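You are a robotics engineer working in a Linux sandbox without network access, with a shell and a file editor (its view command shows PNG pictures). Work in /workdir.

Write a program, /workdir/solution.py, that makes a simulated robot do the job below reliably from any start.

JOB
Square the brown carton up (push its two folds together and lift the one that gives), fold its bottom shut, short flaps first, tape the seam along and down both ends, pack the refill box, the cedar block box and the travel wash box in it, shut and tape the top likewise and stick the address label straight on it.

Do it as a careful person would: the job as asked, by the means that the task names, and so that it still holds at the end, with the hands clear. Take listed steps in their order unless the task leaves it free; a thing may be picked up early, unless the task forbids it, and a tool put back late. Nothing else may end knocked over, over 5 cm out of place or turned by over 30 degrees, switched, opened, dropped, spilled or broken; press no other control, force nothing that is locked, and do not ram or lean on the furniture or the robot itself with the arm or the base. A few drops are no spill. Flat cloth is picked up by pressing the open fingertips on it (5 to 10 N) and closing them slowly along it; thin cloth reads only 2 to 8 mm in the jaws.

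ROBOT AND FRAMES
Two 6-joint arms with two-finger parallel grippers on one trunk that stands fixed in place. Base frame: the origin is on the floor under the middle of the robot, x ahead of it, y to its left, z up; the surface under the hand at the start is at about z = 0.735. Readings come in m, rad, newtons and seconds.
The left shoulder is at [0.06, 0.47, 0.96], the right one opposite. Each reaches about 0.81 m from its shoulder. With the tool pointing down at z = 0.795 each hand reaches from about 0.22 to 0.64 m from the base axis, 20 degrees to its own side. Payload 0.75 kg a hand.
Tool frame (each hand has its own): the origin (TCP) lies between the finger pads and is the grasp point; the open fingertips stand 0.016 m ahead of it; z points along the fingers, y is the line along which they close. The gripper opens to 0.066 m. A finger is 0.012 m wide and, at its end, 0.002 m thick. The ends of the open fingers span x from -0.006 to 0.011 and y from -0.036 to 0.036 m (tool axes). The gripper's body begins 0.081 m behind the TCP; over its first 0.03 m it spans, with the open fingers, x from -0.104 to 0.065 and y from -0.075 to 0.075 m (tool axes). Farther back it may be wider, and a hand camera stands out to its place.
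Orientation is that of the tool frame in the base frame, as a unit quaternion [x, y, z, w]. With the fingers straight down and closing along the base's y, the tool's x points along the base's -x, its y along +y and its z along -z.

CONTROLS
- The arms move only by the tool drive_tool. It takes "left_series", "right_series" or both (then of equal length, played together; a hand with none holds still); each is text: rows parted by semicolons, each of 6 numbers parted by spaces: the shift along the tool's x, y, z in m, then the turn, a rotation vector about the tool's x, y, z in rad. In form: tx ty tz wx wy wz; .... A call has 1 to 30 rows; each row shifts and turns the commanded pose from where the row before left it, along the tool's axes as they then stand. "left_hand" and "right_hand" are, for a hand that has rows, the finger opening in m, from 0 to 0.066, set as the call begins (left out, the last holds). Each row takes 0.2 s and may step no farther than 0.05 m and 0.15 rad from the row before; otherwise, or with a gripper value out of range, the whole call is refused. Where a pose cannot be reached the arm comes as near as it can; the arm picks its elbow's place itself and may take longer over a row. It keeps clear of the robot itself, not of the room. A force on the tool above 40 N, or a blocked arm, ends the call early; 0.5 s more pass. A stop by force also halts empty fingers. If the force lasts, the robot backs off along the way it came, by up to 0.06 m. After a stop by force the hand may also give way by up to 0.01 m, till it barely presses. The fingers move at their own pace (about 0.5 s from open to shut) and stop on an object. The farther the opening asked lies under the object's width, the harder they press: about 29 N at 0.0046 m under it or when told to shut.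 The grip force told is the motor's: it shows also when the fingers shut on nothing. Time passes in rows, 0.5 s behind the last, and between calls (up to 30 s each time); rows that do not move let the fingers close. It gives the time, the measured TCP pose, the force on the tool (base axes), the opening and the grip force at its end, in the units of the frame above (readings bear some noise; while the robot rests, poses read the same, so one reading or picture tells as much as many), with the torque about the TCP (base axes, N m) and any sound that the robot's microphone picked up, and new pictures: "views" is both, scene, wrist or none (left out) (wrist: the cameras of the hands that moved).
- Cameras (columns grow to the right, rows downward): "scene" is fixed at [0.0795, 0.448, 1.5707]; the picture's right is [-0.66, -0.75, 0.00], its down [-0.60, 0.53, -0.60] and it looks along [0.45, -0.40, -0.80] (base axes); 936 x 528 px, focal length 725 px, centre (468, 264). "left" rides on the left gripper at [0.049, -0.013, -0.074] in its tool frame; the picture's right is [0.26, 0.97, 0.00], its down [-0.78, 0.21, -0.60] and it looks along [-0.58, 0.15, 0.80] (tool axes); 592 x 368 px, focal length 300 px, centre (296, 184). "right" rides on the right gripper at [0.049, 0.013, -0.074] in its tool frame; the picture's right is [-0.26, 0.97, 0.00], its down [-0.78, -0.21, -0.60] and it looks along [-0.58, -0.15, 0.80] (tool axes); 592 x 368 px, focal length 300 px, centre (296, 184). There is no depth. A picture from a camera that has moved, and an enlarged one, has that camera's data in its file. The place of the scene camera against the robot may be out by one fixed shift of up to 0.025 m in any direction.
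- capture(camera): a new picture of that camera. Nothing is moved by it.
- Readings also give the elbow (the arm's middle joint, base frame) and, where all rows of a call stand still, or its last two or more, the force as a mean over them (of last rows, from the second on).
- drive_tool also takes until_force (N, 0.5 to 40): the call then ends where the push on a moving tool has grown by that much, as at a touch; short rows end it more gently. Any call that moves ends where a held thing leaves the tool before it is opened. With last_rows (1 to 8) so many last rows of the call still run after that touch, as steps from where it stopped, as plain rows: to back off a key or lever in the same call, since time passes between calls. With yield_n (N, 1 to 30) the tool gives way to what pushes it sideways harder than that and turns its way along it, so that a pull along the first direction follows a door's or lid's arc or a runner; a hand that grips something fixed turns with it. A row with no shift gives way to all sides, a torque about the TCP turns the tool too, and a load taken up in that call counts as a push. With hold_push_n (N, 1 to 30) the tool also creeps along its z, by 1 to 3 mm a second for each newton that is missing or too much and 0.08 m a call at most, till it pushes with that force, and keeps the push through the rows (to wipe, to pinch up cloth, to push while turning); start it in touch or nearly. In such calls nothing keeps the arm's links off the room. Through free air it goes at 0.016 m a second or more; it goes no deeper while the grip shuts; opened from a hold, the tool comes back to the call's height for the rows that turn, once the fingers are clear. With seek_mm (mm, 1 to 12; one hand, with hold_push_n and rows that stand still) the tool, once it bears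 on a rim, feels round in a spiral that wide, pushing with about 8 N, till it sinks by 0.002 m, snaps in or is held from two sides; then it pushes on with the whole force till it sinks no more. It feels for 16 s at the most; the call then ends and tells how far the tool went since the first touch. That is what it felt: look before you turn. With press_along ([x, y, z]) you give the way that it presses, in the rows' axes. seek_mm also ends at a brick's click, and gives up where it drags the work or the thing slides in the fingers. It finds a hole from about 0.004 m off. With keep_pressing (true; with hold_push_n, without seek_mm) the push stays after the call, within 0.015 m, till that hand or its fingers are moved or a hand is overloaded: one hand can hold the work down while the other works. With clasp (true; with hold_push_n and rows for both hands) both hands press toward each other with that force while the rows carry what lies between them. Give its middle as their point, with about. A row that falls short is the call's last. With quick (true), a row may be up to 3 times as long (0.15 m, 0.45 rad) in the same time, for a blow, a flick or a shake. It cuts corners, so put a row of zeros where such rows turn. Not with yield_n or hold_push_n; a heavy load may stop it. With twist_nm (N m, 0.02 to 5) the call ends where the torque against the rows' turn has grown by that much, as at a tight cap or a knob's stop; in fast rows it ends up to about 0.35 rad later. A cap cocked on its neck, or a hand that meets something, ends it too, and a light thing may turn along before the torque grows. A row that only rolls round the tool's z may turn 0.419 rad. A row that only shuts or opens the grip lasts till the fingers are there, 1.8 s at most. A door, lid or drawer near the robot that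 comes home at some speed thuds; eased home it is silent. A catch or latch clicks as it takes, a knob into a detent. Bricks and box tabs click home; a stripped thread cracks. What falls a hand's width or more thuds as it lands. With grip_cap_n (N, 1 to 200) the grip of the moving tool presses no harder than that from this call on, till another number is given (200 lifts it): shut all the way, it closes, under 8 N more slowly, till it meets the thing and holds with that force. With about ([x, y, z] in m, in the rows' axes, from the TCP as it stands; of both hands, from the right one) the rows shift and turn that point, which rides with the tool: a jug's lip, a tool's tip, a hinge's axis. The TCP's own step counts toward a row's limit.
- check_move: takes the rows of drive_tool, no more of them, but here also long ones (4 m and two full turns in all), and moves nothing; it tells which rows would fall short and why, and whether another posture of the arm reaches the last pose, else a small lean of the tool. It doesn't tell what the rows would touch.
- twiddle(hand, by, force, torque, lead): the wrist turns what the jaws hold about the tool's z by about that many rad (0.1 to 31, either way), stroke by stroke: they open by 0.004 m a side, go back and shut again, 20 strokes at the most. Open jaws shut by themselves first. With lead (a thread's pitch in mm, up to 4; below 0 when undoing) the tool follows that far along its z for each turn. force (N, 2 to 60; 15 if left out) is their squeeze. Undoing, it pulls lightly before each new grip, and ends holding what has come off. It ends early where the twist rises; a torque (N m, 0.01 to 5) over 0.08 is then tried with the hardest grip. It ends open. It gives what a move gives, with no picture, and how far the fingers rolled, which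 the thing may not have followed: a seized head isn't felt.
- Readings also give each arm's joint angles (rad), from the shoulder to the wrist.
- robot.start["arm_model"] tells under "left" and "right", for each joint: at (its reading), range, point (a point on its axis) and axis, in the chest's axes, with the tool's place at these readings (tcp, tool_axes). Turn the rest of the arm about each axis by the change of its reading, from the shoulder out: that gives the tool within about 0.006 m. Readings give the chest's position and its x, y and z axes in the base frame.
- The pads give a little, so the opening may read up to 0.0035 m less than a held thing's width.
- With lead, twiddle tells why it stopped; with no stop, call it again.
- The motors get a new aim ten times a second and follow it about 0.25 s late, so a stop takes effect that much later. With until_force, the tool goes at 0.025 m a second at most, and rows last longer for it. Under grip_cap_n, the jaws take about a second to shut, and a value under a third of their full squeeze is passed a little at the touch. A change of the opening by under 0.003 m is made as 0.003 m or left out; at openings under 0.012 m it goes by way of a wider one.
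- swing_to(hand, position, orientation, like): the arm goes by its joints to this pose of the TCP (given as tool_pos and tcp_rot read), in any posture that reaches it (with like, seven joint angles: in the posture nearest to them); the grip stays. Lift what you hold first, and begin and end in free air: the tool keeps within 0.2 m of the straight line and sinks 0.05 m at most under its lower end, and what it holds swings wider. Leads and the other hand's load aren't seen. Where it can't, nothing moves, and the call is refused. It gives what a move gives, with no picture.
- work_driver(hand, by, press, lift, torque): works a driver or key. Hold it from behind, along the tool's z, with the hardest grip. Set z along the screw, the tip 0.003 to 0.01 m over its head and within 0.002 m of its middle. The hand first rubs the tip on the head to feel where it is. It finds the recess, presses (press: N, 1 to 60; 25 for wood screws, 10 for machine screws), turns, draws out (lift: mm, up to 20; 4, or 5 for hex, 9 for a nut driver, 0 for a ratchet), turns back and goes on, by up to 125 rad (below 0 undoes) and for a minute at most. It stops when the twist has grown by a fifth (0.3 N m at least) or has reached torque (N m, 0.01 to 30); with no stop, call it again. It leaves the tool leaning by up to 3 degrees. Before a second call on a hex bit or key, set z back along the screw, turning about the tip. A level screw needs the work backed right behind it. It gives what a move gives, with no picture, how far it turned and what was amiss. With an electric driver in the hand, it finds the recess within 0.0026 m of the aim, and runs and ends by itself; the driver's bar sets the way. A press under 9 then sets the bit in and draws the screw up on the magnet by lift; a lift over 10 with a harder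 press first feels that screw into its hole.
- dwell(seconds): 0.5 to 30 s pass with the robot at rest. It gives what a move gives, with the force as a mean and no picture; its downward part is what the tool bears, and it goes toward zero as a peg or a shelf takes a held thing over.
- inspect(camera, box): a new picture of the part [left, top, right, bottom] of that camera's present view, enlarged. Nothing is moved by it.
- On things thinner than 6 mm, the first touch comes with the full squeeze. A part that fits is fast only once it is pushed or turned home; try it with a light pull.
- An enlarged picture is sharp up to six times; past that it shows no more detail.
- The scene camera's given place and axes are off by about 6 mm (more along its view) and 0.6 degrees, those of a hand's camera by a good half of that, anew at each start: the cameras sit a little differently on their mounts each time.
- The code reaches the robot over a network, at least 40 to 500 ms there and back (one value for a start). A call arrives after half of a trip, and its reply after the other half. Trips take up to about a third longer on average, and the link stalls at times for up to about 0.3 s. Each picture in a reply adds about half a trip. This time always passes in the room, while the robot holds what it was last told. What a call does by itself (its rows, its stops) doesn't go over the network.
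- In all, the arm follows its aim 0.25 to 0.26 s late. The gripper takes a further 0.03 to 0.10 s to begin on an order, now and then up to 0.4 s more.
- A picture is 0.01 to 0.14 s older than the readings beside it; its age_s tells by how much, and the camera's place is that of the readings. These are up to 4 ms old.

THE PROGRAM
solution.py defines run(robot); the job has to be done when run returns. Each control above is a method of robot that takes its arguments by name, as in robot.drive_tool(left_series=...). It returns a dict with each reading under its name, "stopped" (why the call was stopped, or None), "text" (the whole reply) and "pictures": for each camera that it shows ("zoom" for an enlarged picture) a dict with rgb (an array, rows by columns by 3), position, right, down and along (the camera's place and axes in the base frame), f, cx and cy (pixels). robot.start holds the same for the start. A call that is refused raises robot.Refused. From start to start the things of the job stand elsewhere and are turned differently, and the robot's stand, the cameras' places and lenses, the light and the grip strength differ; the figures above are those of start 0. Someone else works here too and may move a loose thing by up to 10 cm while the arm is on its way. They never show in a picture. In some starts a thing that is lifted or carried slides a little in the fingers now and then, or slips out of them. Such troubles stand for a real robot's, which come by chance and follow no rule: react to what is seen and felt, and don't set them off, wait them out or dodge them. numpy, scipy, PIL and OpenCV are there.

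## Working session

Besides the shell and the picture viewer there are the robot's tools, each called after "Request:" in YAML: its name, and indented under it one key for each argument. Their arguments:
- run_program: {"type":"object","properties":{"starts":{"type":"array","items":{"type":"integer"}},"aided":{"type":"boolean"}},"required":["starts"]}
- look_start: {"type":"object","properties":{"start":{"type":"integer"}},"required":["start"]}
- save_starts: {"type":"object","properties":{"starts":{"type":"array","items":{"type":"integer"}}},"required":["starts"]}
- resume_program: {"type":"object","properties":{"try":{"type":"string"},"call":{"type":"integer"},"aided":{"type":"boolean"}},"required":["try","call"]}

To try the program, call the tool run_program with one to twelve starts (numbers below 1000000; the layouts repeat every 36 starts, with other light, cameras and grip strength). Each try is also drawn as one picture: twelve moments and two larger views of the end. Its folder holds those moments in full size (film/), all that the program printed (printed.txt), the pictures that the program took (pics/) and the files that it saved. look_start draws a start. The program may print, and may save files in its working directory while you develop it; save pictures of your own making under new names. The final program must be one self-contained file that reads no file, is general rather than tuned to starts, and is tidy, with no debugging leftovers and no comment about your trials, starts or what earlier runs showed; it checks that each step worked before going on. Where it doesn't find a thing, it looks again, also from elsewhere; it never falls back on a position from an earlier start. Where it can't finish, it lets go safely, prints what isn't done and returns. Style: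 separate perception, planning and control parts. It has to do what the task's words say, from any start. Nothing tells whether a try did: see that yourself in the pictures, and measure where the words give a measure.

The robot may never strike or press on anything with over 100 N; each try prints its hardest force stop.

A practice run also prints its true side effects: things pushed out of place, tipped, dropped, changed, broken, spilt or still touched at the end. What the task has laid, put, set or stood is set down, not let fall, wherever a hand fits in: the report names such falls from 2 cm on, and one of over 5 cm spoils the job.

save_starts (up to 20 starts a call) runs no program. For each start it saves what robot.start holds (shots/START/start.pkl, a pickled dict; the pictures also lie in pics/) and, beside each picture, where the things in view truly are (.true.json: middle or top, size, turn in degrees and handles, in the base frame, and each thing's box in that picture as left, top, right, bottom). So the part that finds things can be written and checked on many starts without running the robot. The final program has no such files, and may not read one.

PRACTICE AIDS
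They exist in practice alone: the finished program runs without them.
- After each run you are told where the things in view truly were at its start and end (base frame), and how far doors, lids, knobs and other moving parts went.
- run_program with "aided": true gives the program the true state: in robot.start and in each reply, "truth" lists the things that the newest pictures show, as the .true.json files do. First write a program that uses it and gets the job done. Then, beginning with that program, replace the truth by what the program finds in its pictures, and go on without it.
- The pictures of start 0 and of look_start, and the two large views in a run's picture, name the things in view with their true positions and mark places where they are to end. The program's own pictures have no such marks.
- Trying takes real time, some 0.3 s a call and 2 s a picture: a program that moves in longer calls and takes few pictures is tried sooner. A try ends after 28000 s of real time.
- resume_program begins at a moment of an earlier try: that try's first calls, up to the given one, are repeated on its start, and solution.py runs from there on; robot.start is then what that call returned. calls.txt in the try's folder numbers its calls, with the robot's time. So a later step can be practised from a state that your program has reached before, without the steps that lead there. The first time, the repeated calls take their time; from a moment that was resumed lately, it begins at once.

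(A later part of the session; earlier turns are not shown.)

Request:
run_program:
  starts: [216,221,222,225,227,228,230,231,232,233,236,238]
  aided: true

```text
start 216: the program ran to its end; ended at 1312 s after 920 calls; force stops 0; side effects: none; picture: runs/092_start216/film.png
truly, at the start (base frame, m): brown carton middle [0.451, 0.082, 0.737], turned -119.0 degrees; refill box middle [0.324, 0.322, 0.755], turned -74.0 degrees; brown carton inside top [0.398, 0.11, 0.814], turned -119.0 degrees; cedar block box middle [0.499, 0.309, 0.75], turned 7.0 degrees; travel wash box middle [0.688, 0.302, 0.752], turned 102.0 degrees; address label middle [0.596, -0.307, 0.81], turned -113.0 degrees; brown carton back bottom flap middle [0.288, 0.0, 0.746], turned to 0.0 degrees (shut 90.0, open 0.0); brown carton right bottom flap middle [0.274, -0.032, 0.739], turned to -0.0 degrees (shut 90.0, open 0.0); brown carton back wall middle [0.379, -0.05, 0.746], turned to 178.0 degrees (shut 90.0, open 0.0); brown carton right wall middle [0.362, -0.08, 0.739], turned to 2.0 degrees (shut 90.0, open 0.0); brown carton front bottom flap middle [0.36, 0.132, 0.737], turned to 0.0 degrees (shut 90.0, open 0.0); brown carton back top flap middle [0.47, -0.099, 0.746], turned to 0.0 degrees (shut 90.0, open 0.0); brown carton right top flap middle [0.449, -0.128, 0.739], turned to -0.0 degrees (shut 90.0, open 0.0); brown carton left bottom flap middle [0.38, 0.161, 0.744], turned to 0.0 degrees (shut 90.0, open 0.0); brown carton left wall middle [0.468, 0.113, 0.744], turned to 2.0 degrees (shut 90.0, open 0.0); brown carton front top flap middle [0.542, 0.032, 0.737], turned to 0.0 degrees (shut 90.0, open 0.0)
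truly, at the end (base frame, m): brown carton middle [0.318, -0.069, 0.802], turned 147.0 degrees; address label middle [0.341, -0.033, 0.87], turned 57.0 degrees; red tape gun middle [0.395, -0.307, 0.764], turned -70.0 degrees
truly, parts that move: brown carton back bottom flap turns from 90 (shut) to 0 (open) degrees: 0 at the start, -8.7 to 90.4 on the way, 90.1 at the end; brown carton right bottom flap turns from 90 (shut) to 0 (open) degrees: -0 at the start, -0 to 159.7 on the way, 89.8 at the end; brown carton back wall turns from 90 (shut) to 0 (open) degrees: 178 at the start, 45 to 178 on the way, 92.6 at the end; brown carton right wall turns from 90 (shut) to 0 (open) degrees: 2 at the start, 2 to 135 on the way, 87.4 at the end; brown carton front bottom flap turns from 90 (shut) to 0 (open) degrees: 0 at the start, -3.6 to 90.4 on the way, 90 at the end; brown carton back top flap turns from 90 (shut) to 0 (open) degrees: 0 at the start, -1.1 to 90.4 on the way, 90.3 at the end; brown carton right top flap turns from 90 (shut) to 0 (open) degrees: -0 at the start, -0 to 160.8 on the way, 92.3 at the end; brown carton left bottom flap turns from 90 (shut) to 0 (open) degrees: 0 at the start, 0 to 158.9 on the way, 89.8 at the end
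TROUBLE step 11 call 693 the gun slipped out of the hand
ALL DONE

start 221: the program ran to its end; ended at 1183 s after 824 calls; force stops 0; side effects: none; picture: runs/092_start221/film.png
truly, at the start (base frame, m): brown carton middle [0.415, -0.023, 0.737], turned -72.0 degrees; refill box middle [0.394, 0.371, 0.755], turned 20.0 degrees; brown carton inside top [0.358, -0.042, 0.813], turned -72.0 degrees; cedar block box middle [0.527, 0.172, 0.75], turned 64.0 degrees; travel wash box middle [0.322, 0.2, 0.752], turned 141.0 degrees; address label middle [0.664, -0.396, 0.81], turned -69.0 degrees; brown carton front bottom flap middle [0.316, -0.055, 0.737], turned to 0.0 degrees (shut 90.0, open 0.0); brown carton left bottom flap middle [0.309, -0.021, 0.743], turned to 0.0 degrees (shut 90.0, open 0.0); brown carton left wall middle [0.404, 0.01, 0.743], turned to 2.0 degrees (shut 90.0, open 0.0); brown carton back bottom flap middle [0.363, -0.198, 0.746], turned to 0.0 degrees (shut 90.0, open 0.0); brown carton left top flap middle [0.499, 0.042, 0.743], turned to 0.0 degrees (shut 90.0, open 0.0); brown carton back wall middle [0.462, -0.165, 0.746], turned to 178.0 degrees (shut 90.0, open 0.0); brown carton front top flap middle [0.514, 0.01, 0.737], turned to 0.0 degrees (shut 90.0, open 0.0); brown carton back top flap middle [0.56, -0.133, 0.746], turned to 0.0 degrees (shut 90.0, open 0.0); red tape gun middle [0.431, -0.437, 0.764], turned -49.0 degrees
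truly, at the end (base frame, m): brown carton middle [0.315, -0.07, 0.802], turned 147.0 degrees; address label middle [0.337, -0.034, 0.87], turned 57.0 degrees; red tape gun middle [0.433, -0.439, 0.764], turned -48.0 degrees; lip balm middle [0.505, 0.82, 0.766], turned -90.0 degrees
truly, parts that move: brown carton front bottom flap turns from 90 (shut) to 0 (open) degrees: 0 at the start, -3 to 90.4 on the way, 90.1 at the end; brown carton left bottom flap turns from 90 (shut) to 0 (open) degrees: 0 at the start, 0 to 157.8 on the way, 89.8 at the end; brown carton left wall turns from 90 (shut) to 0 (open) degrees: 2 at the start, 2 to 135 on the way, 87.4 at the end; brown carton back bottom flap turns from 90 (shut) to 0 (open) degrees: 0 at the start, -9.8 to 90.4 on the way, 90 at the end; brown carton left top flap turns from 90 (shut) to 0 (open) degrees: 0 at the start, 0 to 156.4 on the way, 91.2 at the end; brown carton back wall turns from 90 (shut) to 0 (open) degrees: 178 at the start, 45 to 178 on the way, 92.6 at the end; brown carton front top flap turns from 90 (shut) to 0 (open) degrees: 0 at the start, -6.2 to 90.4 on the way, 90.3 at the end; brown carton back top flap turns from 90 (shut) to 0 (open) degrees: 0 at the start, -2 to 90.2 on the way, 90.1 at the end
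ALL DONE

start 222: the program ran to its end; ended at 4298 s after 2781 calls; force stops 0; side effects: none; picture: runs/092_start222/film.png
truly, at the start (base frame, m): brown carton middle [0.354, 0.109, 0.737], turned -103.0 degrees; refill box middle [0.293, 0.401, 0.755], turned -87.0 degrees; brown carton inside top [0.296, 0.123, 0.813], turned -103.0 degrees; cedar block box middle [0.543, 0.263, 0.75], turned 95.0 degrees; travel wash box middle [0.43, 0.377, 0.752], turned 159.0 degrees; address label middle [0.509, -0.293, 0.81], turned -91.0 degrees; brown carton back wall middle [0.319, -0.037, 0.746], turned to 178.0 degrees (shut 90.0, open 0.0); brown carton back bottom flap middle [0.218, -0.013, 0.746], turned to 0.0 degrees (shut 90.0, open 0.0); brown carton front bottom flap middle [0.252, 0.133, 0.737], turned to 0.0 degrees (shut 90.0, open 0.0); brown carton left wall middle [0.362, 0.144, 0.743], turned to 2.0 degrees (shut 90.0, open 0.0); brown carton left bottom flap middle [0.264, 0.166, 0.743], turned to 0.0 degrees (shut 90.0, open 0.0); brown carton back top flap middle [0.42, -0.06, 0.746], turned to 0.0 degrees (shut 90.0, open 0.0); brown carton front top flap middle [0.455, 0.086, 0.737], turned to 0.0 degrees (shut 90.0, open 0.0); brown carton left top flap middle [0.459, 0.121, 0.743], turned to 0.0 degrees (shut 90.0, open 0.0)
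truly, at the end (base frame, m): brown carton middle [0.323, -0.081, 0.802], turned 148.0 degrees; address label middle [0.509, -0.293, 0.81], turned -91.0 degrees; red tape gun middle [0.332, -0.405, 0.764], turned -88.0 degrees
truly, parts that move: brown carton back wall turns from 90 (shut) to 0 (open) degrees: 178 at the start, 45 to 178 on the way, 92.6 at the end; brown carton back bottom flap turns from 90 (shut) to 0 (open) degrees: 0 at the start, -8.8 to 90.3 on the way, 90 at the end; brown carton front bottom flap turns from 90 (shut) to 0 (open) degrees: 0 at the start, -2.9 to 90.4 on the way, 90 at the end; brown carton left wall turns from 90 (shut) to 0 (open) degrees: 2 at the start, 2 to 135 on the way, 87.4 at the end; brown carton left bottom flap turns from 90 (shut) to 0 (open) degrees: 0 at the start, 0 to 159.1 on the way, 89.7 at the end; brown carton back top flap turns from 90 (shut) to 0 (open) degrees: 0 at the start, -1.9 to 90.4 on the way, 90.4 at the end; brown carton front top flap turns from 90 (shut) to 0 (open) degrees: 0 at the start, -6.8 to 90.4 on the way, 90.3 at the end; brown carton left top flap turns from 90 (shut) to 0 (open) degrees: 0 at the start, 0 to 157.1 on the way, 91.6 at the end
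TROUBLE step 11 call 803 the long flaps did not go down together
TROUBLE step 11 call 1333 the tape does not stick all along the seam
TROUBLE step 11 call 1795 the tape does not stick all along the seam
TROUBLE step 11 call 2305 the tape does not stick all along the seam
TROUBLE step 11 call 2777 the tape does not stick all along the seam
FAILED 11 tape the top the tape does not stick all along the seam

start 225: the program ran to its end; ended at 1177 s after 823 calls; force stops 0; side effects: none; picture: runs/092_start225/film.png
truly, at the start (base frame, m): brown carton middle [0.385, 0.047, 0.737], turned -93.0 degrees; refill box middle [0.444, 0.247, 0.755], turned 175.0 degrees; brown carton inside top [0.325, 0.05, 0.813], turned -93.0 degrees; cedar block box middle [0.427, 0.439, 0.75], turned 134.0 degrees; travel wash box middle [0.322, 0.285, 0.752], turned 150.0 degrees; address label middle [0.548, -0.342, 0.81], turned -88.0 degrees; brown carton back bottom flap middle [0.273, -0.097, 0.746], turned to 0.0 degrees (shut 90.0, open 0.0); brown carton back wall middle [0.376, -0.103, 0.746], turned to 178.0 degrees (shut 90.0, open 0.0); brown carton front bottom flap middle [0.281, 0.052, 0.737], turned to 0.0 degrees (shut 90.0, open 0.0); brown carton left bottom flap middle [0.287, 0.087, 0.743], turned to 0.0 degrees (shut 90.0, open 0.0); brown carton left wall middle [0.386, 0.082, 0.743], turned to 2.0 degrees (shut 90.0, open 0.0); brown carton back top flap middle [0.48, -0.109, 0.746], turned to 0.0 degrees (shut 90.0, open 0.0); brown carton front top flap middle [0.488, 0.041, 0.737], turned to 0.0 degrees (shut 90.0, open 0.0); brown carton left top flap middle [0.486, 0.076, 0.743], turned to 0.0 degrees (shut 90.0, open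 0.0); carton leaflet middle [0.688, 0.028, 0.868], turned -97.0 degrees
truly, at the end (base frame, m): brown carton middle [0.315, -0.067, 0.802], turned 146.0 degrees; address label middle [0.341, -0.024, 0.87], turned 56.0 degrees; red tape gun middle [0.377, -0.404, 0.764], turned -74.0 degrees
truly, parts that move: brown carton back bottom flap turns from 90 (shut) to 0 (open) degrees: 0 at the start, -10.1 to 90.4 on the way, 90.1 at the end; brown carton back wall turns from 90 (shut) to 0 (open) degrees: 178 at the start, 45 to 178 on the way, 92.6 at the end; brown carton front bottom flap turns from 90 (shut) to 0 (open) degrees: 0 at the start, -2.9 to 90.4 on the way, 90.1 at the end; brown carton left bottom flap turns from 90 (shut) to 0 (open) degrees: 0 at the start, 0 to 159.9 on the way, 89.8 at the end; brown carton left wall turns from 90 (shut) to 0 (open) degrees: 2 at the start, 2 to 135 on the way, 87.4 at the end; brown carton back top flap turns from 90 (shut) to 0 (open) degrees: 0 at the start, -0.9 to 90.3 on the way, 90.3 at the end; brown carton front top flap turns from 90 (shut) to 0 (open) degrees: 0 at the start, -5.7 to 90.4 on the way, 90.3 at the end; brown carton left top flap turns from 90 (shut) to 0 (open) degrees: 0 at the start, 0 to 159.8 on the way, 92.3 at the end
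ALL DONE

start 227: the program ran to its end; ended at 1546 s after 1040 calls; force stops 0; side effects: none; picture: runs/092_start227/film.png
truly, at the start (base frame, m): brown carton middle [0.368, 0.098, 0.737], turned -70.0 degrees; refill box middle [0.388, 0.4, 0.755], turned 19.0 degrees; brown carton inside top [0.313, 0.077, 0.813], turned -70.0 degrees; cedar block box middle [0.406, 0.317, 0.75], turned 179.0 degrees; travel wash box middle [0.511, 0.4, 0.752], turned 124.0 degrees; address label middle [0.616, -0.342, 0.81], turned -60.0 degrees; brown carton back bottom flap middle [0.323, -0.079, 0.746], turned to 0.0 degrees (shut 90.0, open 0.0); brown carton back wall middle [0.421, -0.043, 0.746], turned to 178.0 degrees (shut 90.0, open 0.0); brown carton front bottom flap middle [0.271, 0.062, 0.737], turned to 0.0 degrees (shut 90.0, open 0.0); brown carton left bottom flap middle [0.262, 0.096, 0.743], turned to 0.0 degrees (shut 90.0, open 0.0); brown carton left wall middle [0.356, 0.131, 0.743], turned to 2.0 degrees (shut 90.0, open 0.0); brown carton back top flap middle [0.518, -0.006, 0.746], turned to 0.0 degrees (shut 90.0, open 0.0); brown carton left top flap middle [0.45, 0.166, 0.743], turned to 0.0 degrees (shut 90.0, open 0.0); brown carton front top flap middle [0.466, 0.134, 0.737], turned to 0.0 degrees (shut 90.0, open 0.0); carton leaflet middle [0.751, 0.013, 0.868], turned -81.0 degrees
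truly, at the end (base frame, m): brown carton middle [0.307, -0.062, 0.802], turned 148.0 degrees; address label middle [0.331, -0.027, 0.87], turned 57.0 degrees; red tape gun middle [0.42, -0.418, 0.764], turned -76.0 degrees
truly, parts that move: brown carton back bottom flap turns from 90 (shut) to 0 (open) degrees: 0 at the start, -10.4 to 90.4 on the way, 90.1 at the end; brown carton back wall turns from 90 (shut) to 0 (open) degrees: 178 at the start, 45 to 178 on the way, 92.6 at the end; brown carton front bottom flap turns from 90 (shut) to 0 (open) degrees: 0 at the start, -3.4 to 90.4 on the way, 90.1 at the end; brown carton left bottom flap turns from 90 (shut) to 0 (open) degrees: 0 at the start, 0 to 158.6 on the way, 89.8 at the end; brown carton left wall turns from 90 (shut) to 0 (open) degrees: 2 at the start, 2 to 135 on the way, 87.4 at the end; brown carton back top flap turns from 90 (shut) to 0 (open) degrees: 0 at the start, -2.6 to 90.4 on the way, 90.3 at the end; brown carton left top flap turns from 90 (shut) to 0 (open) degrees: 0 at the start, 0 to 161.4 on the way, 92.6 at the end; brown carton front top flap turns from 90 (shut) to 0 (open) degrees: 0 at the start, -6.3 to 90.4 on the way, 90.4 at the end
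TROUBLE step 6 call 410 the gun slipped out of the hand
ALL DONE

start 228: the program ran to its end; ended at 1900 s after 1117 calls; force stops 0; side effects: none; picture: runs/092_start228/film.png
truly, at the start (base frame, m): brown carton middle [0.385, 0.07, 0.737], turned -90.0 degrees; refill box middle [0.483, 0.286, 0.755], turned -103.0 degrees; brown carton inside top [0.325, 0.07, 0.813], turned -90.0 degrees; cedar block box middle [0.595, 0.218, 0.75], turned 50.0 degrees; travel wash box middle [0.579, 0.007, 0.752], turned -69.0 degrees; address label middle [0.515, -0.325, 0.81], turned -90.0 degrees; brown carton back bottom flap middle [0.281, -0.08, 0.746], turned to 0.0 degrees (shut 90.0, open 0.0); brown carton back wall middle [0.385, -0.08, 0.746], turned to 178.0 degrees (shut 90.0, open 0.0); brown carton front bottom flap middle [0.281, 0.07, 0.737], turned to 0.0 degrees (shut 90.0, open 0.0); brown carton left bottom flap middle [0.285, 0.105, 0.743], turned to 0.0 degrees (shut 90.0, open 0.0); brown carton left wall middle [0.385, 0.105, 0.743], turned to 2.0 degrees (shut 90.0, open 0.0); brown carton back top flap middle [0.489, -0.08, 0.746], turned to 0.0 degrees (shut 90.0, open 0.0); brown carton left top flap middle [0.485, 0.105, 0.743], turned to 0.0 degrees (shut 90.0, open 0.0); brown carton front top flap middle [0.489, 0.07, 0.737], turned to 0.0 degrees (shut 90.0, open 0.0); red tape gun middle [0.333, -0.365, 0.764], turned -70.0 degrees; label feeder middle [0.541, -0.325, 0.772], turned -90.0 degrees
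truly, at the end (base frame, m): brown carton middle [0.311, -0.072, 0.802], turned 146.0 degrees; address label middle [0.337, -0.035, 0.87], turned 54.0 degrees; red tape gun middle [0.332, -0.37, 0.764], turned -71.0 degrees; lip balm middle [0.455, 0.87, 0.766], turned -90.0 degrees
truly, parts that move: brown carton back bottom flap turns from 90 (shut) to 0 (open) degrees: 0 at the start, -10.1 to 90.4 on the way, 90.1 at the end; brown carton back wall turns from 90 (shut) to 0 (open) degrees: 178 at the start, 45 to 178 on the way, 92.6 at the end; brown carton front bottom flap turns from 90 (shut) to 0 (open) degrees: 0 at the start, -2.7 to 90.4 on the way, 90 at the end; brown carton left bottom flap turns from 90 (shut) to 0 (open) degrees: 0 at the start, 0 to 160.7 on the way, 89.8 at the end; brown carton left wall turns from 90 (shut) to 0 (open) degrees: 2 at the start, 2 to 135 on the way, 87.4 at the end; brown carton back top flap turns from 90 (shut) to 0 (open) degrees: 0 at the start, -2.4 to 90.4 on the way, 90.3 at the end; brown carton left top flap turns from 90 (shut) to 0 (open) degrees: 0 at the start, 0 to 159.1 on the way, 93.2 at the end; brown carton front top flap turns from 90 (shut) to 0 (open) degrees: 0 at the start, -6.4 to 90.4 on the way, 90.4 at the end
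ALL DONE

start 230: the program ran to its end; ended at 1620 s after 1015 calls; force stops 0; side effects: none; picture: runs/092_start230/film.png
truly, at the start (base frame, m): brown carton middle [0.469, 0.076, 0.737], turned -105.0 degrees; refill box middle [0.678, 0.352, 0.755], turned -62.0 degrees; brown carton inside top [0.412, 0.092, 0.813], turned -105.0 degrees; cedar block box middle [0.338, 0.386, 0.75], turned 121.0 degrees; travel wash box middle [0.447, 0.277, 0.752], turned -38.0 degrees; address label middle [0.697, -0.269, 0.81], turned -88.0 degrees; brown carton back bottom flap middle [0.33, -0.041, 0.746], turned to 0.0 degrees (shut 90.0, open 0.0); brown carton back wall middle [0.43, -0.068, 0.746], turned to 178.0 degrees (shut 90.0, open 0.0); brown carton front bottom flap middle [0.369, 0.103, 0.737], turned to 0.0 degrees (shut 90.0, open 0.0); brown carton left bottom flap middle [0.382, 0.136, 0.743], turned to 0.0 degrees (shut 90.0, open 0.0); brown carton left wall middle [0.478, 0.11, 0.743], turned to 2.0 degrees (shut 90.0, open 0.0); brown carton back top flap middle [0.53, -0.096, 0.746], turned to 0.0 degrees (shut 90.0, open 0.0); brown carton front top flap middle [0.569, 0.049, 0.737], turned to 0.0 degrees (shut 90.0, open 0.0); brown carton left top flap middle [0.575, 0.084, 0.743], turned to 0.0 degrees (shut 90.0, open 0.0); red tape gun middle [0.497, -0.301, 0.764], turned -56.0 degrees
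truly, at the end (base frame, m): brown carton middle [0.316, -0.072, 0.802], turned 149.0 degrees; address label middle [0.34, -0.036, 0.87], turned 58.0 degrees
truly, parts that move: brown carton back bottom flap turns from 90 (shut) to 0 (open) degrees: 0 at the start, -9.2 to 90.6 on the way, 90 at the end; brown carton back wall turns from 90 (shut) to 0 (open) degrees: 178 at the start, 45 to 178 on the way, 91.5 at the end; brown carton front bottom flap turns from 90 (shut) to 0 (open) degrees: 0 at the start, -2.6 to 90.6 on the way, 90 at the end; brown carton left bottom flap turns from 90 (shut) to 0 (open) degrees: 0 at the start, 0 to 161.5 on the way, 89.7 at the end; brown carton left wall turns from 90 (shut) to 0 (open) degrees: 2 at the start, 2 to 135 on the way, 88.5 at the end; brown carton back top flap turns from 90 (shut) to 0 (open) degrees: 0 at the start, -0.8 to 90.4 on the way, 90.3 at the end; brown carton front top flap turns from 90 (shut) to 0 (open) degrees: 0 at the start, -5.5 to 90.4 on the way, 90.4 at the end; brown carton left top flap turns from 90 (shut) to 0 (open) degrees: 0 at the start, 0 to 157.3 on the way, 92.1 at the end
ALL DONE

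start 231: the program ran to its end; ended at 1437 s after 917 calls; force stops 0; side effects: none; picture: runs/092_start231/film.png
truly, at the start (base frame, m): brown carton middle [0.444, 0.038, 0.737], turned -82.0 degrees; refill box middle [0.402, 0.348, 0.755], turned -91.0 degrees; brown carton inside top [0.385, 0.03, 0.814], turned -82.0 degrees; cedar block box middle [0.57, 0.409, 0.75], turned 44.0 degrees; travel wash box middle [0.683, 0.273, 0.752], turned 127.0 degrees; address label middle [0.644, -0.236, 0.81], turned -109.0 degrees; brown carton back bottom flap middle [0.361, -0.124, 0.746], turned to 0.0 degrees (shut 90.0, open 0.0); brown carton front bottom flap middle [0.341, 0.024, 0.737], turned to 0.0 degrees (shut 90.0, open 0.0); brown carton left bottom flap middle [0.341, 0.06, 0.744], turned to 0.0 degrees (shut 90.0, open 0.0); brown carton left wall middle [0.44, 0.073, 0.744], turned to 2.0 degrees (shut 90.0, open 0.0); brown carton back wall middle [0.464, -0.11, 0.746], turned to 178.0 degrees (shut 90.0, open 0.0); brown carton left top flap middle [0.539, 0.086, 0.744], turned to 0.0 degrees (shut 90.0, open 0.0); brown carton front top flap middle [0.547, 0.052, 0.737], turned to 0.0 degrees (shut 90.0, open 0.0); brown carton back top flap middle [0.567, -0.096, 0.746], turned to 0.0 degrees (shut 90.0, open 0.0); red tape gun middle [0.456, -0.346, 0.764], turned -70.0 degrees
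truly, at the end (base frame, m): brown carton middle [0.322, -0.066, 0.802], turned 147.0 degrees; address label middle [0.345, -0.025, 0.87], turned 56.0 degrees; red tape gun middle [0.451, -0.346, 0.764], turned -70.0 degrees
truly, parts that move: brown carton back bottom flap turns from 90 (shut) to 0 (open) degrees: 0 at the start, -9.8 to 90.4 on the way, 90 at the end; brown carton front bottom flap turns from 90 (shut) to 0 (open) degrees: 0 at the start, -4.1 to 90.5 on the way, 90.1 at the end; brown carton left bottom flap turns from 90 (shut) to 0 (open) degrees: 0 at the start, 0 to 163.4 on the way, 89.8 at the end; brown carton left wall turns from 90 (shut) to 0 (open) degrees: 2 at the start, 2 to 135 on the way, 87.4 at the end; brown carton back wall turns from 90 (shut) to 0 (open) degrees: 178 at the start, 45 to 178 on the way, 92.6 at the end; brown carton left top flap turns from 90 (shut) to 0 (open) degrees: 0 at the start, 0 to 160.7 on the way, 92.9 at the end; brown carton front top flap turns from 90 (shut) to 0 (open) degrees: 0 at the start, -7.3 to 90.4 on the way, 90.4 at the end; brown carton back top flap turns from 90 (shut) to 0 (open) degrees: 0 at the start, -2.1 to 90 on the way, 90 at the end
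ALL DONE

start 232: the program ran to its end; ended at 2620 s after 1635 calls; force stops 0; side effects: none; picture: runs/092_start232/film.png
truly, at the start (base frame, m): brown carton middle [0.356, 0.062, 0.737], turned -78.0 degrees; refill box middle [0.479, 0.316, 0.755], turned -13.0 degrees; brown carton inside top [0.297, 0.049, 0.813], turned -78.0 degrees; cedar block box middle [0.311, 0.228, 0.75], turned 3.0 degrees; travel wash box middle [0.578, 0.048, 0.752], turned 112.0 degrees; address label middle [0.567, -0.355, 0.81], turned -53.0 degrees; brown carton back bottom flap middle [0.286, -0.106, 0.746], turned to 0.0 degrees (shut 90.0, open 0.0); brown carton back wall middle [0.387, -0.085, 0.746], turned to 178.0 degrees (shut 90.0, open 0.0); brown carton back top flap middle [0.489, -0.063, 0.746], turned to 0.0 degrees (shut 90.0, open 0.0); brown carton left wall middle [0.348, 0.096, 0.743], turned to 2.0 degrees (shut 90.0, open 0.0); brown carton left bottom flap middle [0.25, 0.075, 0.743], turned to 0.0 degrees (shut 90.0, open 0.0); brown carton front bottom flap middle [0.254, 0.04, 0.737], turned to 0.0 degrees (shut 90.0, open 0.0); brown carton left top flap middle [0.446, 0.117, 0.743], turned to 0.0 degrees (shut 90.0, open 0.0); brown carton front top flap middle [0.457, 0.084, 0.737], turned to 0.0 degrees (shut 90.0, open 0.0); red tape gun middle [0.397, -0.364, 0.764], turned -84.0 degrees; label feeder middle [0.587, -0.339, 0.772], turned -53.0 degrees
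truly, at the end (base frame, m): brown carton middle [0.319, -0.068, 0.802], turned 147.0 degrees; address label middle [0.342, -0.029, 0.87], turned 59.0 degrees; red tape gun middle [0.394, -0.369, 0.764], turned -84.0 degrees
truly, parts that move: brown carton back bottom flap turns from 90 (shut) to 0 (open) degrees: 0 at the start, -8.7 to 90.4 on the way, 90 at the end; brown carton back wall turns from 90 (shut) to 0 (open) degrees: 178 at the start, 45 to 178 on the way, 92.6 at the end; brown carton back top flap turns from 90 (shut) to 0 (open) degrees: 0 at the start, -1.5 to 90.4 on the way, 90.3 at the end; brown carton left wall turns from 90 (shut) to 0 (open) degrees: 2 at the start, 2 to 135 on the way, 87.4 at the end; brown carton left bottom flap turns from 90 (shut) to 0 (open) degrees: 0 at the start, 0 to 159.7 on the way, 89.8 at the end; brown carton front bottom flap turns from 90 (shut) to 0 (open) degrees: 0 at the start, -2.4 to 90.4 on the way, 90 at the end; brown carton left top flap turns from 90 (shut) to 0 (open) degrees: 0 at the start, 0 to 159.9 on the way, 91.3 at the end; brown carton front top flap turns from 90 (shut) to 0 (open) degrees: 0 at the start, -4.7 to 90.4 on the way, 90.3 at the end
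TROUBLE step 11 call 1389 the tape does not stick all along the seam
ALL DONE

start 233: the program ran to its end; ended at 1300 s after 907 calls; force stops 0; side effects: none; picture: runs/092_start233/film.png
truly, at the start (base frame, m): brown carton middle [0.305, 0.053, 0.737], turned -84.0 degrees; refill box middle [0.435, 0.263, 0.755], turned 22.0 degrees; brown carton inside top [0.245, 0.047, 0.813], turned -84.0 degrees; cedar block box middle [0.303, 0.307, 0.75], turned 74.0 degrees; travel wash box middle [0.52, 0.119, 0.752], turned 171.0 degrees; address label middle [0.605, -0.309, 0.81], turned -102.0 degrees; brown carton back wall middle [0.32, -0.096, 0.746], turned to 178.0 degrees (shut 90.0, open 0.0); brown carton back bottom flap middle [0.217, -0.107, 0.746], turned to 0.0 degrees (shut 90.0, open 0.0); brown carton front bottom flap middle [0.201, 0.042, 0.737], turned to 0.0 degrees (shut 90.0, open 0.0); brown carton left wall middle [0.301, 0.088, 0.743], turned to 2.0 degrees (shut 90.0, open 0.0); brown carton back top flap middle [0.423, -0.085, 0.746], turned to 0.0 degrees (shut 90.0, open 0.0); brown carton left bottom flap middle [0.202, 0.078, 0.743], turned to 0.0 degrees (shut 90.0, open 0.0); brown carton front top flap middle [0.408, 0.064, 0.737], turned to 0.0 degrees (shut 90.0, open 0.0); brown carton left top flap middle [0.4, 0.098, 0.743], turned to 0.0 degrees (shut 90.0, open 0.0); red tape gun middle [0.373, -0.375, 0.764], turned -64.0 degrees
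truly, at the end (base frame, m): brown carton middle [0.315, -0.069, 0.802], turned 147.0 degrees; address label middle [0.335, -0.034, 0.87], turned 57.0 degrees; red tape gun middle [0.373, -0.378, 0.764], turned -64.0 degrees
truly, parts that move: brown carton back wall turns from 90 (shut) to 0 (open) degrees: 178 at the start, 45 to 178 on the way, 92.6 at the end; brown carton back bottom flap turns from 90 (shut) to 0 (open) degrees: 0 at the start, -10 to 90.4 on the way, 90.1 at the end; brown carton front bottom flap turns from 90 (shut) to 0 (open) degrees: 0 at the start, -3.7 to 90.4 on the way, 90.1 at the end; brown carton left wall turns from 90 (shut) to 0 (open) degrees: 2 at the start, 2 to 135 on the way, 87.4 at the end; brown carton back top flap turns from 90 (shut) to 0 (open) degrees: 0 at the start, -1.9 to 90.3 on the way, 90.3 at the end; brown carton left bottom flap turns from 90 (shut) to 0 (open) degrees: 0 at the start, 0 to 159 on the way, 89.8 at the end; brown carton front top flap turns from 90 (shut) to 0 (open) degrees: 0 at the start, -5.8 to 90.3 on the way, 90.3 at the end; brown carton left top flap turns from 90 (shut) to 0 (open) degrees: 0 at the start, 0 to 157.7 on the way, 90.8 at the end
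ALL DONE

start 236: the program ran to its end; ended at 1151 s after 794 calls; force stops 0; side effects: none; picture: runs/092_start236/film.png
truly, at the start (base frame, m): brown carton middle [0.385, 0.12, 0.737], turned -90.0 degrees; brown carton inside top [0.325, 0.12, 0.813], turned -90.0 degrees; cedar block box middle [0.607, 0.178, 0.75], turned -20.0 degrees; travel wash box middle [0.539, 0.283, 0.752], turned -118.0 degrees; address label middle [0.515, -0.275, 0.81], turned -90.0 degrees; brown carton back bottom flap middle [0.281, -0.03, 0.746], turned to 0.0 degrees (shut 90.0, open 0.0); brown carton back wall middle [0.385, -0.03, 0.746], turned to 178.0 degrees (shut 90.0, open 0.0); brown carton front bottom flap middle [0.281, 0.12, 0.737], turned to 0.0 degrees (shut 90.0, open 0.0); brown carton left bottom flap middle [0.285, 0.155, 0.743], turned to 0.0 degrees (shut 90.0, open 0.0); brown carton left wall middle [0.385, 0.155, 0.743], turned to 2.0 degrees (shut 90.0, open 0.0); brown carton back top flap middle [0.489, -0.03, 0.746], turned to 0.0 degrees (shut 90.0, open 0.0); brown carton left top flap middle [0.485, 0.155, 0.743], turned to 0.0 degrees (shut 90.0, open 0.0); brown carton front top flap middle [0.489, 0.12, 0.737], turned to 0.0 degrees (shut 90.0, open 0.0); red tape gun middle [0.333, -0.316, 0.764], turned -70.0 degrees; label feeder middle [0.541, -0.275, 0.772], turned -90.0 degrees
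truly, at the end (base frame, m): brown carton middle [0.314, -0.067, 0.802], turned 148.0 degrees; refill box middle [0.325, 0.038, 0.762], turned 117.0 degrees; address label middle [0.337, -0.03, 0.87], turned 58.0 degrees; red tape gun middle [0.335, -0.325, 0.764], turned -70.0 degrees
truly, parts that move: brown carton back bottom flap turns from 90 (shut) to 0 (open) degrees: 0 at the start, -8.7 to 90.4 on the way, 90.1 at the end; brown carton back wall turns from 90 (shut) to 0 (open) degrees: 178 at the start, 45 to 178 on the way, 92.6 at the end; brown carton front bottom flap turns from 90 (shut) to 0 (open) degrees: 0 at the start, -3 to 90.4 on the way, 90.1 at the end; brown carton left bottom flap turns from 90 (shut) to 0 (open) degrees: 0 at the start, 0 to 161.9 on the way, 89.8 at the end; brown carton left wall turns from 90 (shut) to 0 (open) degrees: 2 at the start, 2 to 135 on the way, 87.4 at the end; brown carton back top flap turns from 90 (shut) to 0 (open) degrees: 0 at the start, -1.1 to 90.4 on the way, 90.3 at the end; brown carton left top flap turns from 90 (shut) to 0 (open) degrees: 0 at the start, 0 to 159.9 on the way, 92.4 at the end; brown carton front top flap turns from 90 (shut) to 0 (open) degrees: 0 at the start, -4.1 to 90.4 on the way, 90.3 at the end
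ALL DONE

start 238: the program ran to its end; ended at 1511 s after 841 calls; force stops 0; side effects: none; picture: runs/092_start238/film.png
truly, at the start (base frame, m): brown carton middle [0.435, 0.12, 0.737], turned -90.0 degrees; refill box middle [0.368, 0.318, 0.755], turned 138.0 degrees; brown carton inside top [0.375, 0.12, 0.813], turned -90.0 degrees; cedar block box middle [0.646, 0.124, 0.75], turned 172.0 degrees; travel wash box middle [0.577, 0.3, 0.752], turned 95.0 degrees; address label middle [0.565, -0.275, 0.81], turned -90.0 degrees; brown carton back bottom flap middle [0.331, -0.03, 0.746], turned to 0.0 degrees (shut 90.0, open 0.0); brown carton back wall middle [0.435, -0.03, 0.746], turned to 178.0 degrees (shut 90.0, open 0.0); brown carton back top flap middle [0.539, -0.03, 0.746], turned to 0.0 degrees (shut 90.0, open 0.0); brown carton front bottom flap middle [0.331, 0.12, 0.737], turned to 0.0 degrees (shut 90.0, open 0.0); brown carton left bottom flap middle [0.335, 0.155, 0.743], turned to 0.0 degrees (shut 90.0, open 0.0); brown carton left wall middle [0.435, 0.155, 0.743], turned to 2.0 degrees (shut 90.0, open 0.0); red tape gun middle [0.383, -0.316, 0.764], turned -70.0 degrees; brown carton front top flap middle [0.539, 0.12, 0.737], turned to 0.0 degrees (shut 90.0, open 0.0); brown carton left top flap middle [0.535, 0.155, 0.743], turned to 0.0 degrees (shut 90.0, open 0.0); label feeder middle [0.591, -0.275, 0.772], turned -90.0 degrees
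truly, at the end (base frame, m): brown carton middle [0.32, -0.065, 0.802], turned 148.0 degrees; address label middle [0.345, -0.025, 0.87], turned 57.0 degrees; red tape gun middle [0.381, -0.319, 0.764], turned -70.0 degrees
truly, parts that move: brown carton back bottom flap turns from 90 (shut) to 0 (open) degrees: 0 at the start, -9.7 to 90.4 on the way, 90 at the end; brown carton back wall turns from 90 (shut) to 0 (open) degrees: 178 at the start, 45 to 178 on the way, 92.6 at the end; brown carton back top flap turns from 90 (shut) to 0 (open) degrees: 0 at the start, -1.4 to 90.4 on the way, 90.3 at the end; brown carton front bottom flap turns from 90 (shut) to 0 (open) degrees: 0 at the start, -2.4 to 90.5 on the way, 90 at the end; brown carton left bottom flap turns from 90 (shut) to 0 (open) degrees: 0 at the start, 0 to 157.8 on the way, 89.7 at the end; brown carton left wall turns from 90 (shut) to 0 (open) degrees: 2 at the start, 2 to 135 on the way, 87.4 at the end; brown carton front top flap turns from 90 (shut) to 0 (open) degrees: 0 at the start, -6.2 to 90.4 on the way, 90.3 at the end; brown carton left top flap turns from 90 (shut) to 0 (open) degrees: 0 at the start, 0 to 157.3 on the way, 92.5 at the end
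ALL DONE
```

```bash
cd /workdir; for r in runs/092_start*; do echo "== $r: $(grep -E '^[0-9]+ tape ' $r/log.txt | awk '{printf "%s/%s ",$3,$4}')"; done; for s in 222 232; do echo; echo $s; grep -nE 'taped|^[0-9]+ tape |TROUBLE|===|held |seam|centre' runs/092_start$s/log.txt | grep -v 'held gun' | cut -c1-190 | head -70; done
```

```text
== runs/092_start216: 17/1 17/2 
== runs/092_start221: 17/1 20/3 
== runs/092_start222: 17/1 4/1 3/2 15/1 2/2 6/3 2/2 9/1 7/2 5/1 1/1 2/2 6/3 2/2 
== runs/092_start225: 17/1 20/3 
== runs/092_start227: 6/2 16/1 19/3 
== runs/092_start228: 14/2 18/1 16/1 18/1 
== runs/092_start230: 18/1 15/1 18/2 
== runs/092_start231: 18/1 17/1 
== runs/092_start232: 15/1 17/1 15/1 13/1 5/1 18/2 
== runs/092_start233: 17/1 18/1 
== runs/092_start236: 17/1 16/1 
== runs/092_start238: 18/1 18/1 

222
24:=== 0 find the things done: call 36 t 62 cpu 16
28:=== 1 make room for the carton done: call 52 t 87 cpu 1
61:=== 2 square the carton up done: call 125 t 178 cpu 2
68:=== 3 stand the carton bottom up done: call 148 t 214 cpu 1
79:   STOP 179 stopped in row 1 (left hand): the held thing left the tool; the commanded pose is now the 
83:=== 4 fold the bottom's short flaps done: call 190 t 266 cpu 2
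100:=== 5 fold the bottom's long flaps done: call 249 t 353 cpu 3
114:287 held [-12.6 3.1 0.1] [0.1 -0.5 0.0] C[0.296, -0.097, 0.876] y-37 t90 bbf=90 btf=1 fbf=90 lbf=91 lw=88 rbf=91
115:287   seam [-1.44 -167.0 -120.9 -50.4 31.3 57.5] [0.534 60.8 3.0] 
162:351 tape 17 1 C[0.298, -0.095, 0.876] y-37 t90 bbf=90 btf=2 fbf=90 lbf=91 lw=88 rbf=91
166:371 taped 80 69.2 -9 -9 -9 -9 -9 -9 12 65 95 124 163 184 158 
169:378 taped 87.5 87.8 229 200 202 202 204 199 203 200 202 201 198 196 -9 
170:=== 6 tape the bottom done: call 378 t 550 cpu 6
183:=== 7 turn the carton upright done: call 424 t 621 cpu 2
206:=== 8 pack the three boxes done: call 514 t 761 cpu 4
220:=== 9 fold the top's short flaps done: call 551 t 814 cpu 2
221:551 centre [-1.3 8.6 70.0] 
240:=== 10 fold the top's long flaps done: call 630 t 926 cpu 4
251:660 held [-15.0 2.4 -2.1] [2.2 -0.8 0.0] C[0.312, -0.075, 0.802] y147 t90 btf=90 ftf=90 ltf=92 rbf=90 rtf=92
252:660   seam [-0.711 -136.0 -96.4 -36.5 61.2 108.5] [0.532 62.0 61.8] 
303:727 tape 4 1 C[0.312, -0.075, 0.802] y147 t90 btf=90 ftf=90 ltf=92 rbf=90 rtf=92
307:747 taped 80 69.9 -9 -9 -9 -2 -5 -1 -4 -5 -3 -4 82 179 145 
310:754 taped 89.2 56.3 -1 -5 -4 -3 -4 -1 -2 -5 -5 -4 174 198 -9 
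313:761 taped 80 72.8 -9 -9 -9 -2 -5 -4 -4 -3 -4 -3 83 186 139 
316:768 taped 89.1 57.1 -2 -2 -3 -3 -4 -2 -3 -5 -5 -3 172 199 -9 
328:803 held [-17.9 0.5 -1.7] [-29.7 -2.3 0.0] C[0.313, -0.077, 0.802] y147 t90 btf=90 ftf=90 ltf=92 rbf=90 rtf=92
329:803   seam [-0.676 -134.4 -112.5 -79.5 66.5 133.8] [0.539 54.8 -35.1] 
330:TROUBLE 803 step 11 the long flaps did not go down together ['tape', 'hold_long_flaps']
340:838 taped 80 66.5 -9 -9 -9 -2 -7 -4 -3 -4 -4 -3 89 185 130 
343:845 taped 89 53.2 -1 -1 -3 -1 -3 -3 -3 -5 -6 -4 176 203 -9 
348:856 taped 80 71.2 -9 -9 -9 -2 -6 -4 -3 -3 -5 -4 98 186 134 
351:863 taped 89.4 55.1 -1 0 -3 -2 -3 -1 -2 -5 -3 -6 177 197 -9 
363:900 held [-16.0 1.4 -1.6] [3.3 -2.5 0.0] C[0.315, -0.082, 0.802] y147 t90 btf=90 ftf=90 ltf=92 lw=88 rbf=90 rtf=92
364:900   seam [-0.862 -123.9 -72.3 -31.4 85.4 109.2] [0.53 62.6 17.0] 
414:967 tape 3 2 C[0.315, -0.082, 0.802] y147 t90 btf=90 ftf=90 rbf=90 rtf=92
418:988 taped 80 74.2 -9 -9 -9 -9 -9 -3 -3 -4 -4 -3 37 111 167 
421:995 taped 88.2 87 -1 -2 -5 -2 -2 -4 -3 -2 -3 -1 171 208 -9 
426:1006 taped 80 72 -9 -9 -9 -3 -4 -4 -4 -2 -3 -3 81 182 144 
429:1013 taped 89.2 86.4 -2 -2 -4 -2 -2 0 -2 -5 -6 -3 172 204 -9 
431:1016 centre [0.6 13.0 -20.8] 
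449:1082 held [-17.9 0.8 -1.8] [3.3 -2.2 0.0] C[0.317, -0.069, 0.802] y147 t90 btf=90 ftf=90 ltf=92 lw=88 rbf=90 rtf=92
450:1082   seam [-0.804 -100.4 -54.3 -32.2 69.0 107.6] [0.53 63.1 67.7] 
493:1142 tape 15 1 C[0.317, -0.069, 0.802] y147 t90 btf=90 ftf=90 rbf=90 rtf=92
497:1163 taped 80 70.4 -9 -9 -9 -9 -9 -9 -107 -1 58 94 133 167 162 
500:1170 taped 88.2 92.1 -1 199 201 204 205 203 205 204 198 199 201 205 -9 
503:1177 taped 80 68.8 -9 -9 -9 -9 -9 -142 -38 37 82 113 154 176 159 
506:1184 taped 88.9 58.5 0 202 203 206 205 201 203 203 200 199 195 198 -9 
518:1220 held [-17.8 1.0 -1.6] [2.5 -2.5 0.0] C[0.319, -0.072, 0.802] y147 t90 btf=90 ftf=90 ltf=92 lw=88 rtf=92
567:1285 tape 2 2 C[0.319, -0.072, 0.802] y147 t90 btf=90 ftf=90 rtf=92
571:1305 taped 80 73.9 -9 -9 -9 -9 -9 70 106 136 160 176 183 191 133 
574:1312 taped 89.3 55.9 -2 204 207 207 208 205 207 205 202 200 198 199 -9 
579:1323 taped 76.7 62.2 -9 -9 -9 -232 -217 -159 -80 -2 54 96 135 168 154 
582:1330 taped 88 85.9 -2 193 200 201 203 202 203 204 201 202 204 202 -9 
584:TROUBLE 1333 step 11 the tape does not stick all along the seam ['tape']
591:1352 taped 80 64.5 -9 -9 -9 -9 -232 -210 -132 -40 33 83 122 158 155 
594:1359 taped 88 85.9 -1 199 201 204 205 207 205 204 206 203 203 203 -9 
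597:1366 taped 80 73.2 -9 -9 -9 -229 -232 -209 -112 -6 63 97 138 171 152 
600:1373 taped 88.7 57.8 0 200 204 206 204 205 206 200 205 199 197 199 -9 
612:1407 held [-17.1 2.9 -1.9] [2.5 -1.9 0.0] C[0.32, -0.075, 0.802] y147 t90 btf=90 ftf=90 ltf=92 lw=88 rtf=92
658:1469 tape 6 3 C[0.321, -0.075, 0.802] y148 t90 btf=90 ftf=90 rtf=93
662:1490 taped 80 78.3 -9 -9 -9 -220 -168 -88 -16 45 93 129 153 169 160 
665:1497 taped 87.9 85.4 -3 198 199 202 204 202 203 204 206 204 200 202 -9 
668:1504 taped 80 68.8 -9 -9 -9 -9 -9 -111 -12 48 89 128 164 181 151 
671:1511 taped 88.6 70.8 -2 202 204 208 207 207 206 204 205 203 200 201 -9 
683:1548 held [-16.0 1.5 -1.7] [2.4 -2.6 0.0] C[0.322, -0.078, 0.802] y148 t90 btf=90 ftf=90 ltf=92 rtf=93
730:1612 tape 2 2 C[0.322, -0.078, 0.802] y148 t90 btf=90 ftf=90 rtf=92
734:1632 taped 80 74.1 -9 -9 -180 -100 -19 43 87 121 150 172 181 190 131 
737:1639 taped 80 85.8 -1 200 201 202 202 201 200 203 201 -9 -9 -9 -9 
740:1646 taped 80 69.1 -9 -9 -9 -9 -9 -168 -62 27 75 116 157 179 154 
743:1653 taped 88.6 57.1 0 200 203 203 204 205 204 204 202 201 200 198 -9 

232
24:=== 0 find the things done: call 36 t 65 cpu 16
34:=== 1 make room for the carton done: call 84 t 145 cpu 2
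66:=== 2 square the carton up done: call 155 t 244 cpu 2
73:=== 3 stand the carton bottom up done: call 177 t 280 cpu 1
86:   STOP 213 stopped in row 1 (right hand): the held thing left the tool; the commanded pose is now the
90:=== 4 fold the bottom's short flaps done: call 224 t 341 cpu 2
111:=== 5 fold the bottom's long flaps done: call 300 t 452 cpu 4
112:300 centre [9.4 6.8 32.4] 
129:361 held [-12.5 0.7 0.1] [-0.0 -1.3 0.0] C[0.298, -0.095, 0.876] y-33 t90 bbf=90 fbf=90 lbf=92 lw=87
130:361   seam [-0.795 -118.9 -66.2 -39.4 28.9 57.2] [0.528 67.0 59.1] 
177:425 tape 15 1 C[0.303, -0.104, 0.876] y-30 t90 bbf=90 btf=1 fbf=90 lbf=92 lw=87
181:445 taped 80 63.8 -9 -9 -9 -9 -9 -9 -9 127 153 175 190 201 164 
184:452 taped 86.7 88.2 0 200 205 202 203 207 205 203 204 205 204 206 -9 
187:459 taped 80 75.9 -9 -9 -9 -9 -9 -9 -9 -9 56 121 154 174 163 
190:466 taped 88.7 88.5 0 201 202 200 206 206 207 205 207 207 204 209 -9 
192:469 centre [0.8 5.6 -79.9] 
211:537 held [-17.5 -2.2 -0.4] [0.0 -3.7 0.0] C[0.297, -0.096, 0.876] y-34 t90 bbf=90 btf=-2 fbf=90 lbf=92 lw=87
256:600 tape 17 1 C[0.303, -0.105, 0.876] y-31 t90 bbf=90 fbf=90 lbf=92 lw=87
260:621 taped 80 69.1 -9 -9 -9 -9 -9 -9 -9 58 107 144 165 185 167 
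263:628 taped 88.1 88.5 213 199 204 202 204 207 205 207 205 201 204 204 -9 
264:=== 6 tape the bottom done: call 628 t 998 cpu 18
265:628 centre [-0.3 8.1 -63.7] 
286:=== 7 turn the carton upright done: call 709 t 1133 cpu 5
308:=== 8 pack the three boxes done: call 796 t 1272 cpu 4
321:   STOP 833 stopped in row 1 (right hand): the held thing left the tool; the commanded pose is now the
322:   STOP 834 stopped in row 4 (left hand): the held thing left the tool; the commanded pose is now the 
326:=== 9 fold the top's short flaps done: call 844 t 1336 cpu 2
345:=== 10 fold the top's long flaps done: call 914 t 1439 cpu 3
346:914 centre [7.1 3.3 150.8] 
363:980 held [-15.9 4.3 -2.2] [0.0 -1.3 0.0] C[0.318, -0.066, 0.802] y147 t90 btf=90 ftf=90 rtf=91
364:980   seam [-305.8 -93.5 -60.7 -34.9 27.9 44.0] [0.53 66.8 -99.5] 
411:1044 tape 15 1 btf=90 ftf=90 rtf=91
415:1064 taped 80 66.3 -9 -9 -9 -9 -9 -9 61 103 136 157 176 196 163 
418:1071 taped 89.4 87.2 -2 197 202 205 207 210 208 208 205 207 205 215 -9 
423:1082 taped 80 69.7 -9 -9 -9 -9 -9 23 79 123 150 169 192 200 173 
426:1089 taped 89.5 87.5 0 193 199 205 208 209 208 209 208 205 209 219 -9 
438:1125 held [-19.7 3.6 -2.1] [0.0 -1.4 0.0] C[0.318, -0.067, 0.802] y147 t90 btf=90 ftf=90 lw=87 rtf=91
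485:1190 tape 13 1 btf=90 ftf=90 rtf=91
489:1211 taped 80 77 -9 -9 -9 -112 -21 40 87 131 156 177 195 207 168 
492:1218 taped 88.2 86.3 1 194 201 205 210 209 207 209 208 208 206 216 -9 
497:1229 taped 80 89.5 -9 -9 30 69 104 136 162 183 196 201 204 209 159 
500:1236 taped 88.8 92.4 0 189 197 200 204 207 203 209 206 208 208 216 -9 
518:1278 held [-16.4 6.4 -2.0] [0.0 -1.4 0.0] C[0.319, -0.068, 0.802] y147 t90 btf=90 ftf=90 rtf=91
565:1344 tape 5 1 btf=90 ftf=90 rtf=91
569:1365 taped 80 78.4 -9 -9 -9 21 62 98 129 155 178 189 194 199 165 
572:1372 taped 89.5 92.8 2 194 201 207 208 210 208 210 204 204 206 222 -9 
575:1379 taped 80 66.6 -9 -9 -9 -210 -117 -12 53 101 137 159 179 196 177 
578:1386 taped 88.6 86.9 1 192 201 204 203 207 209 205 205 206 206 212 -9 
580:TROUBLE 1389 step 11 the tape does not stick all along the seam ['tape']
591:1416 taped 80 69 -9 -9 -9 -9 -9 37 90 129 150 171 191 199 153 
594:1423 taped 88.2 86 1 190 200 206 208 206 212 209 207 206 210 212 -9 
599:1434 taped 80 69.2 -9 -9 -9 -9 -9 -9 -47 24 82 125 153 173 180 
602:1441 taped 88.7 86.7 -2 193 200 206 207 210 211 209 208 210 210 217 -9 
614:1478 held [-19.7 2.1 -2.0] [0.0 -0.7 0.0] C[0.319, -0.068, 0.802] y147 t90 btf=90 ftf=90 lw=87 rtf=91
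663:1543 tape 18 2 btf=90 ftf=90 rtf=91
667:1564 taped 80 67.4 -9 -9 -9 -9 -9 -9 -9 106 137 155 178 197 156 
670:1571 taped 89.4 87.4 213 200 206 206 208 208 207 208 205 205 201 216 -9 
671:=== 11 tape the top done: call 1571 t 2512 cpu 34
686:=== 12 stick the label on done: call 1632 t 2609 cpu 3
687:=== 13 take the hands clear done: call 1635 t 2620 cpu 0
```

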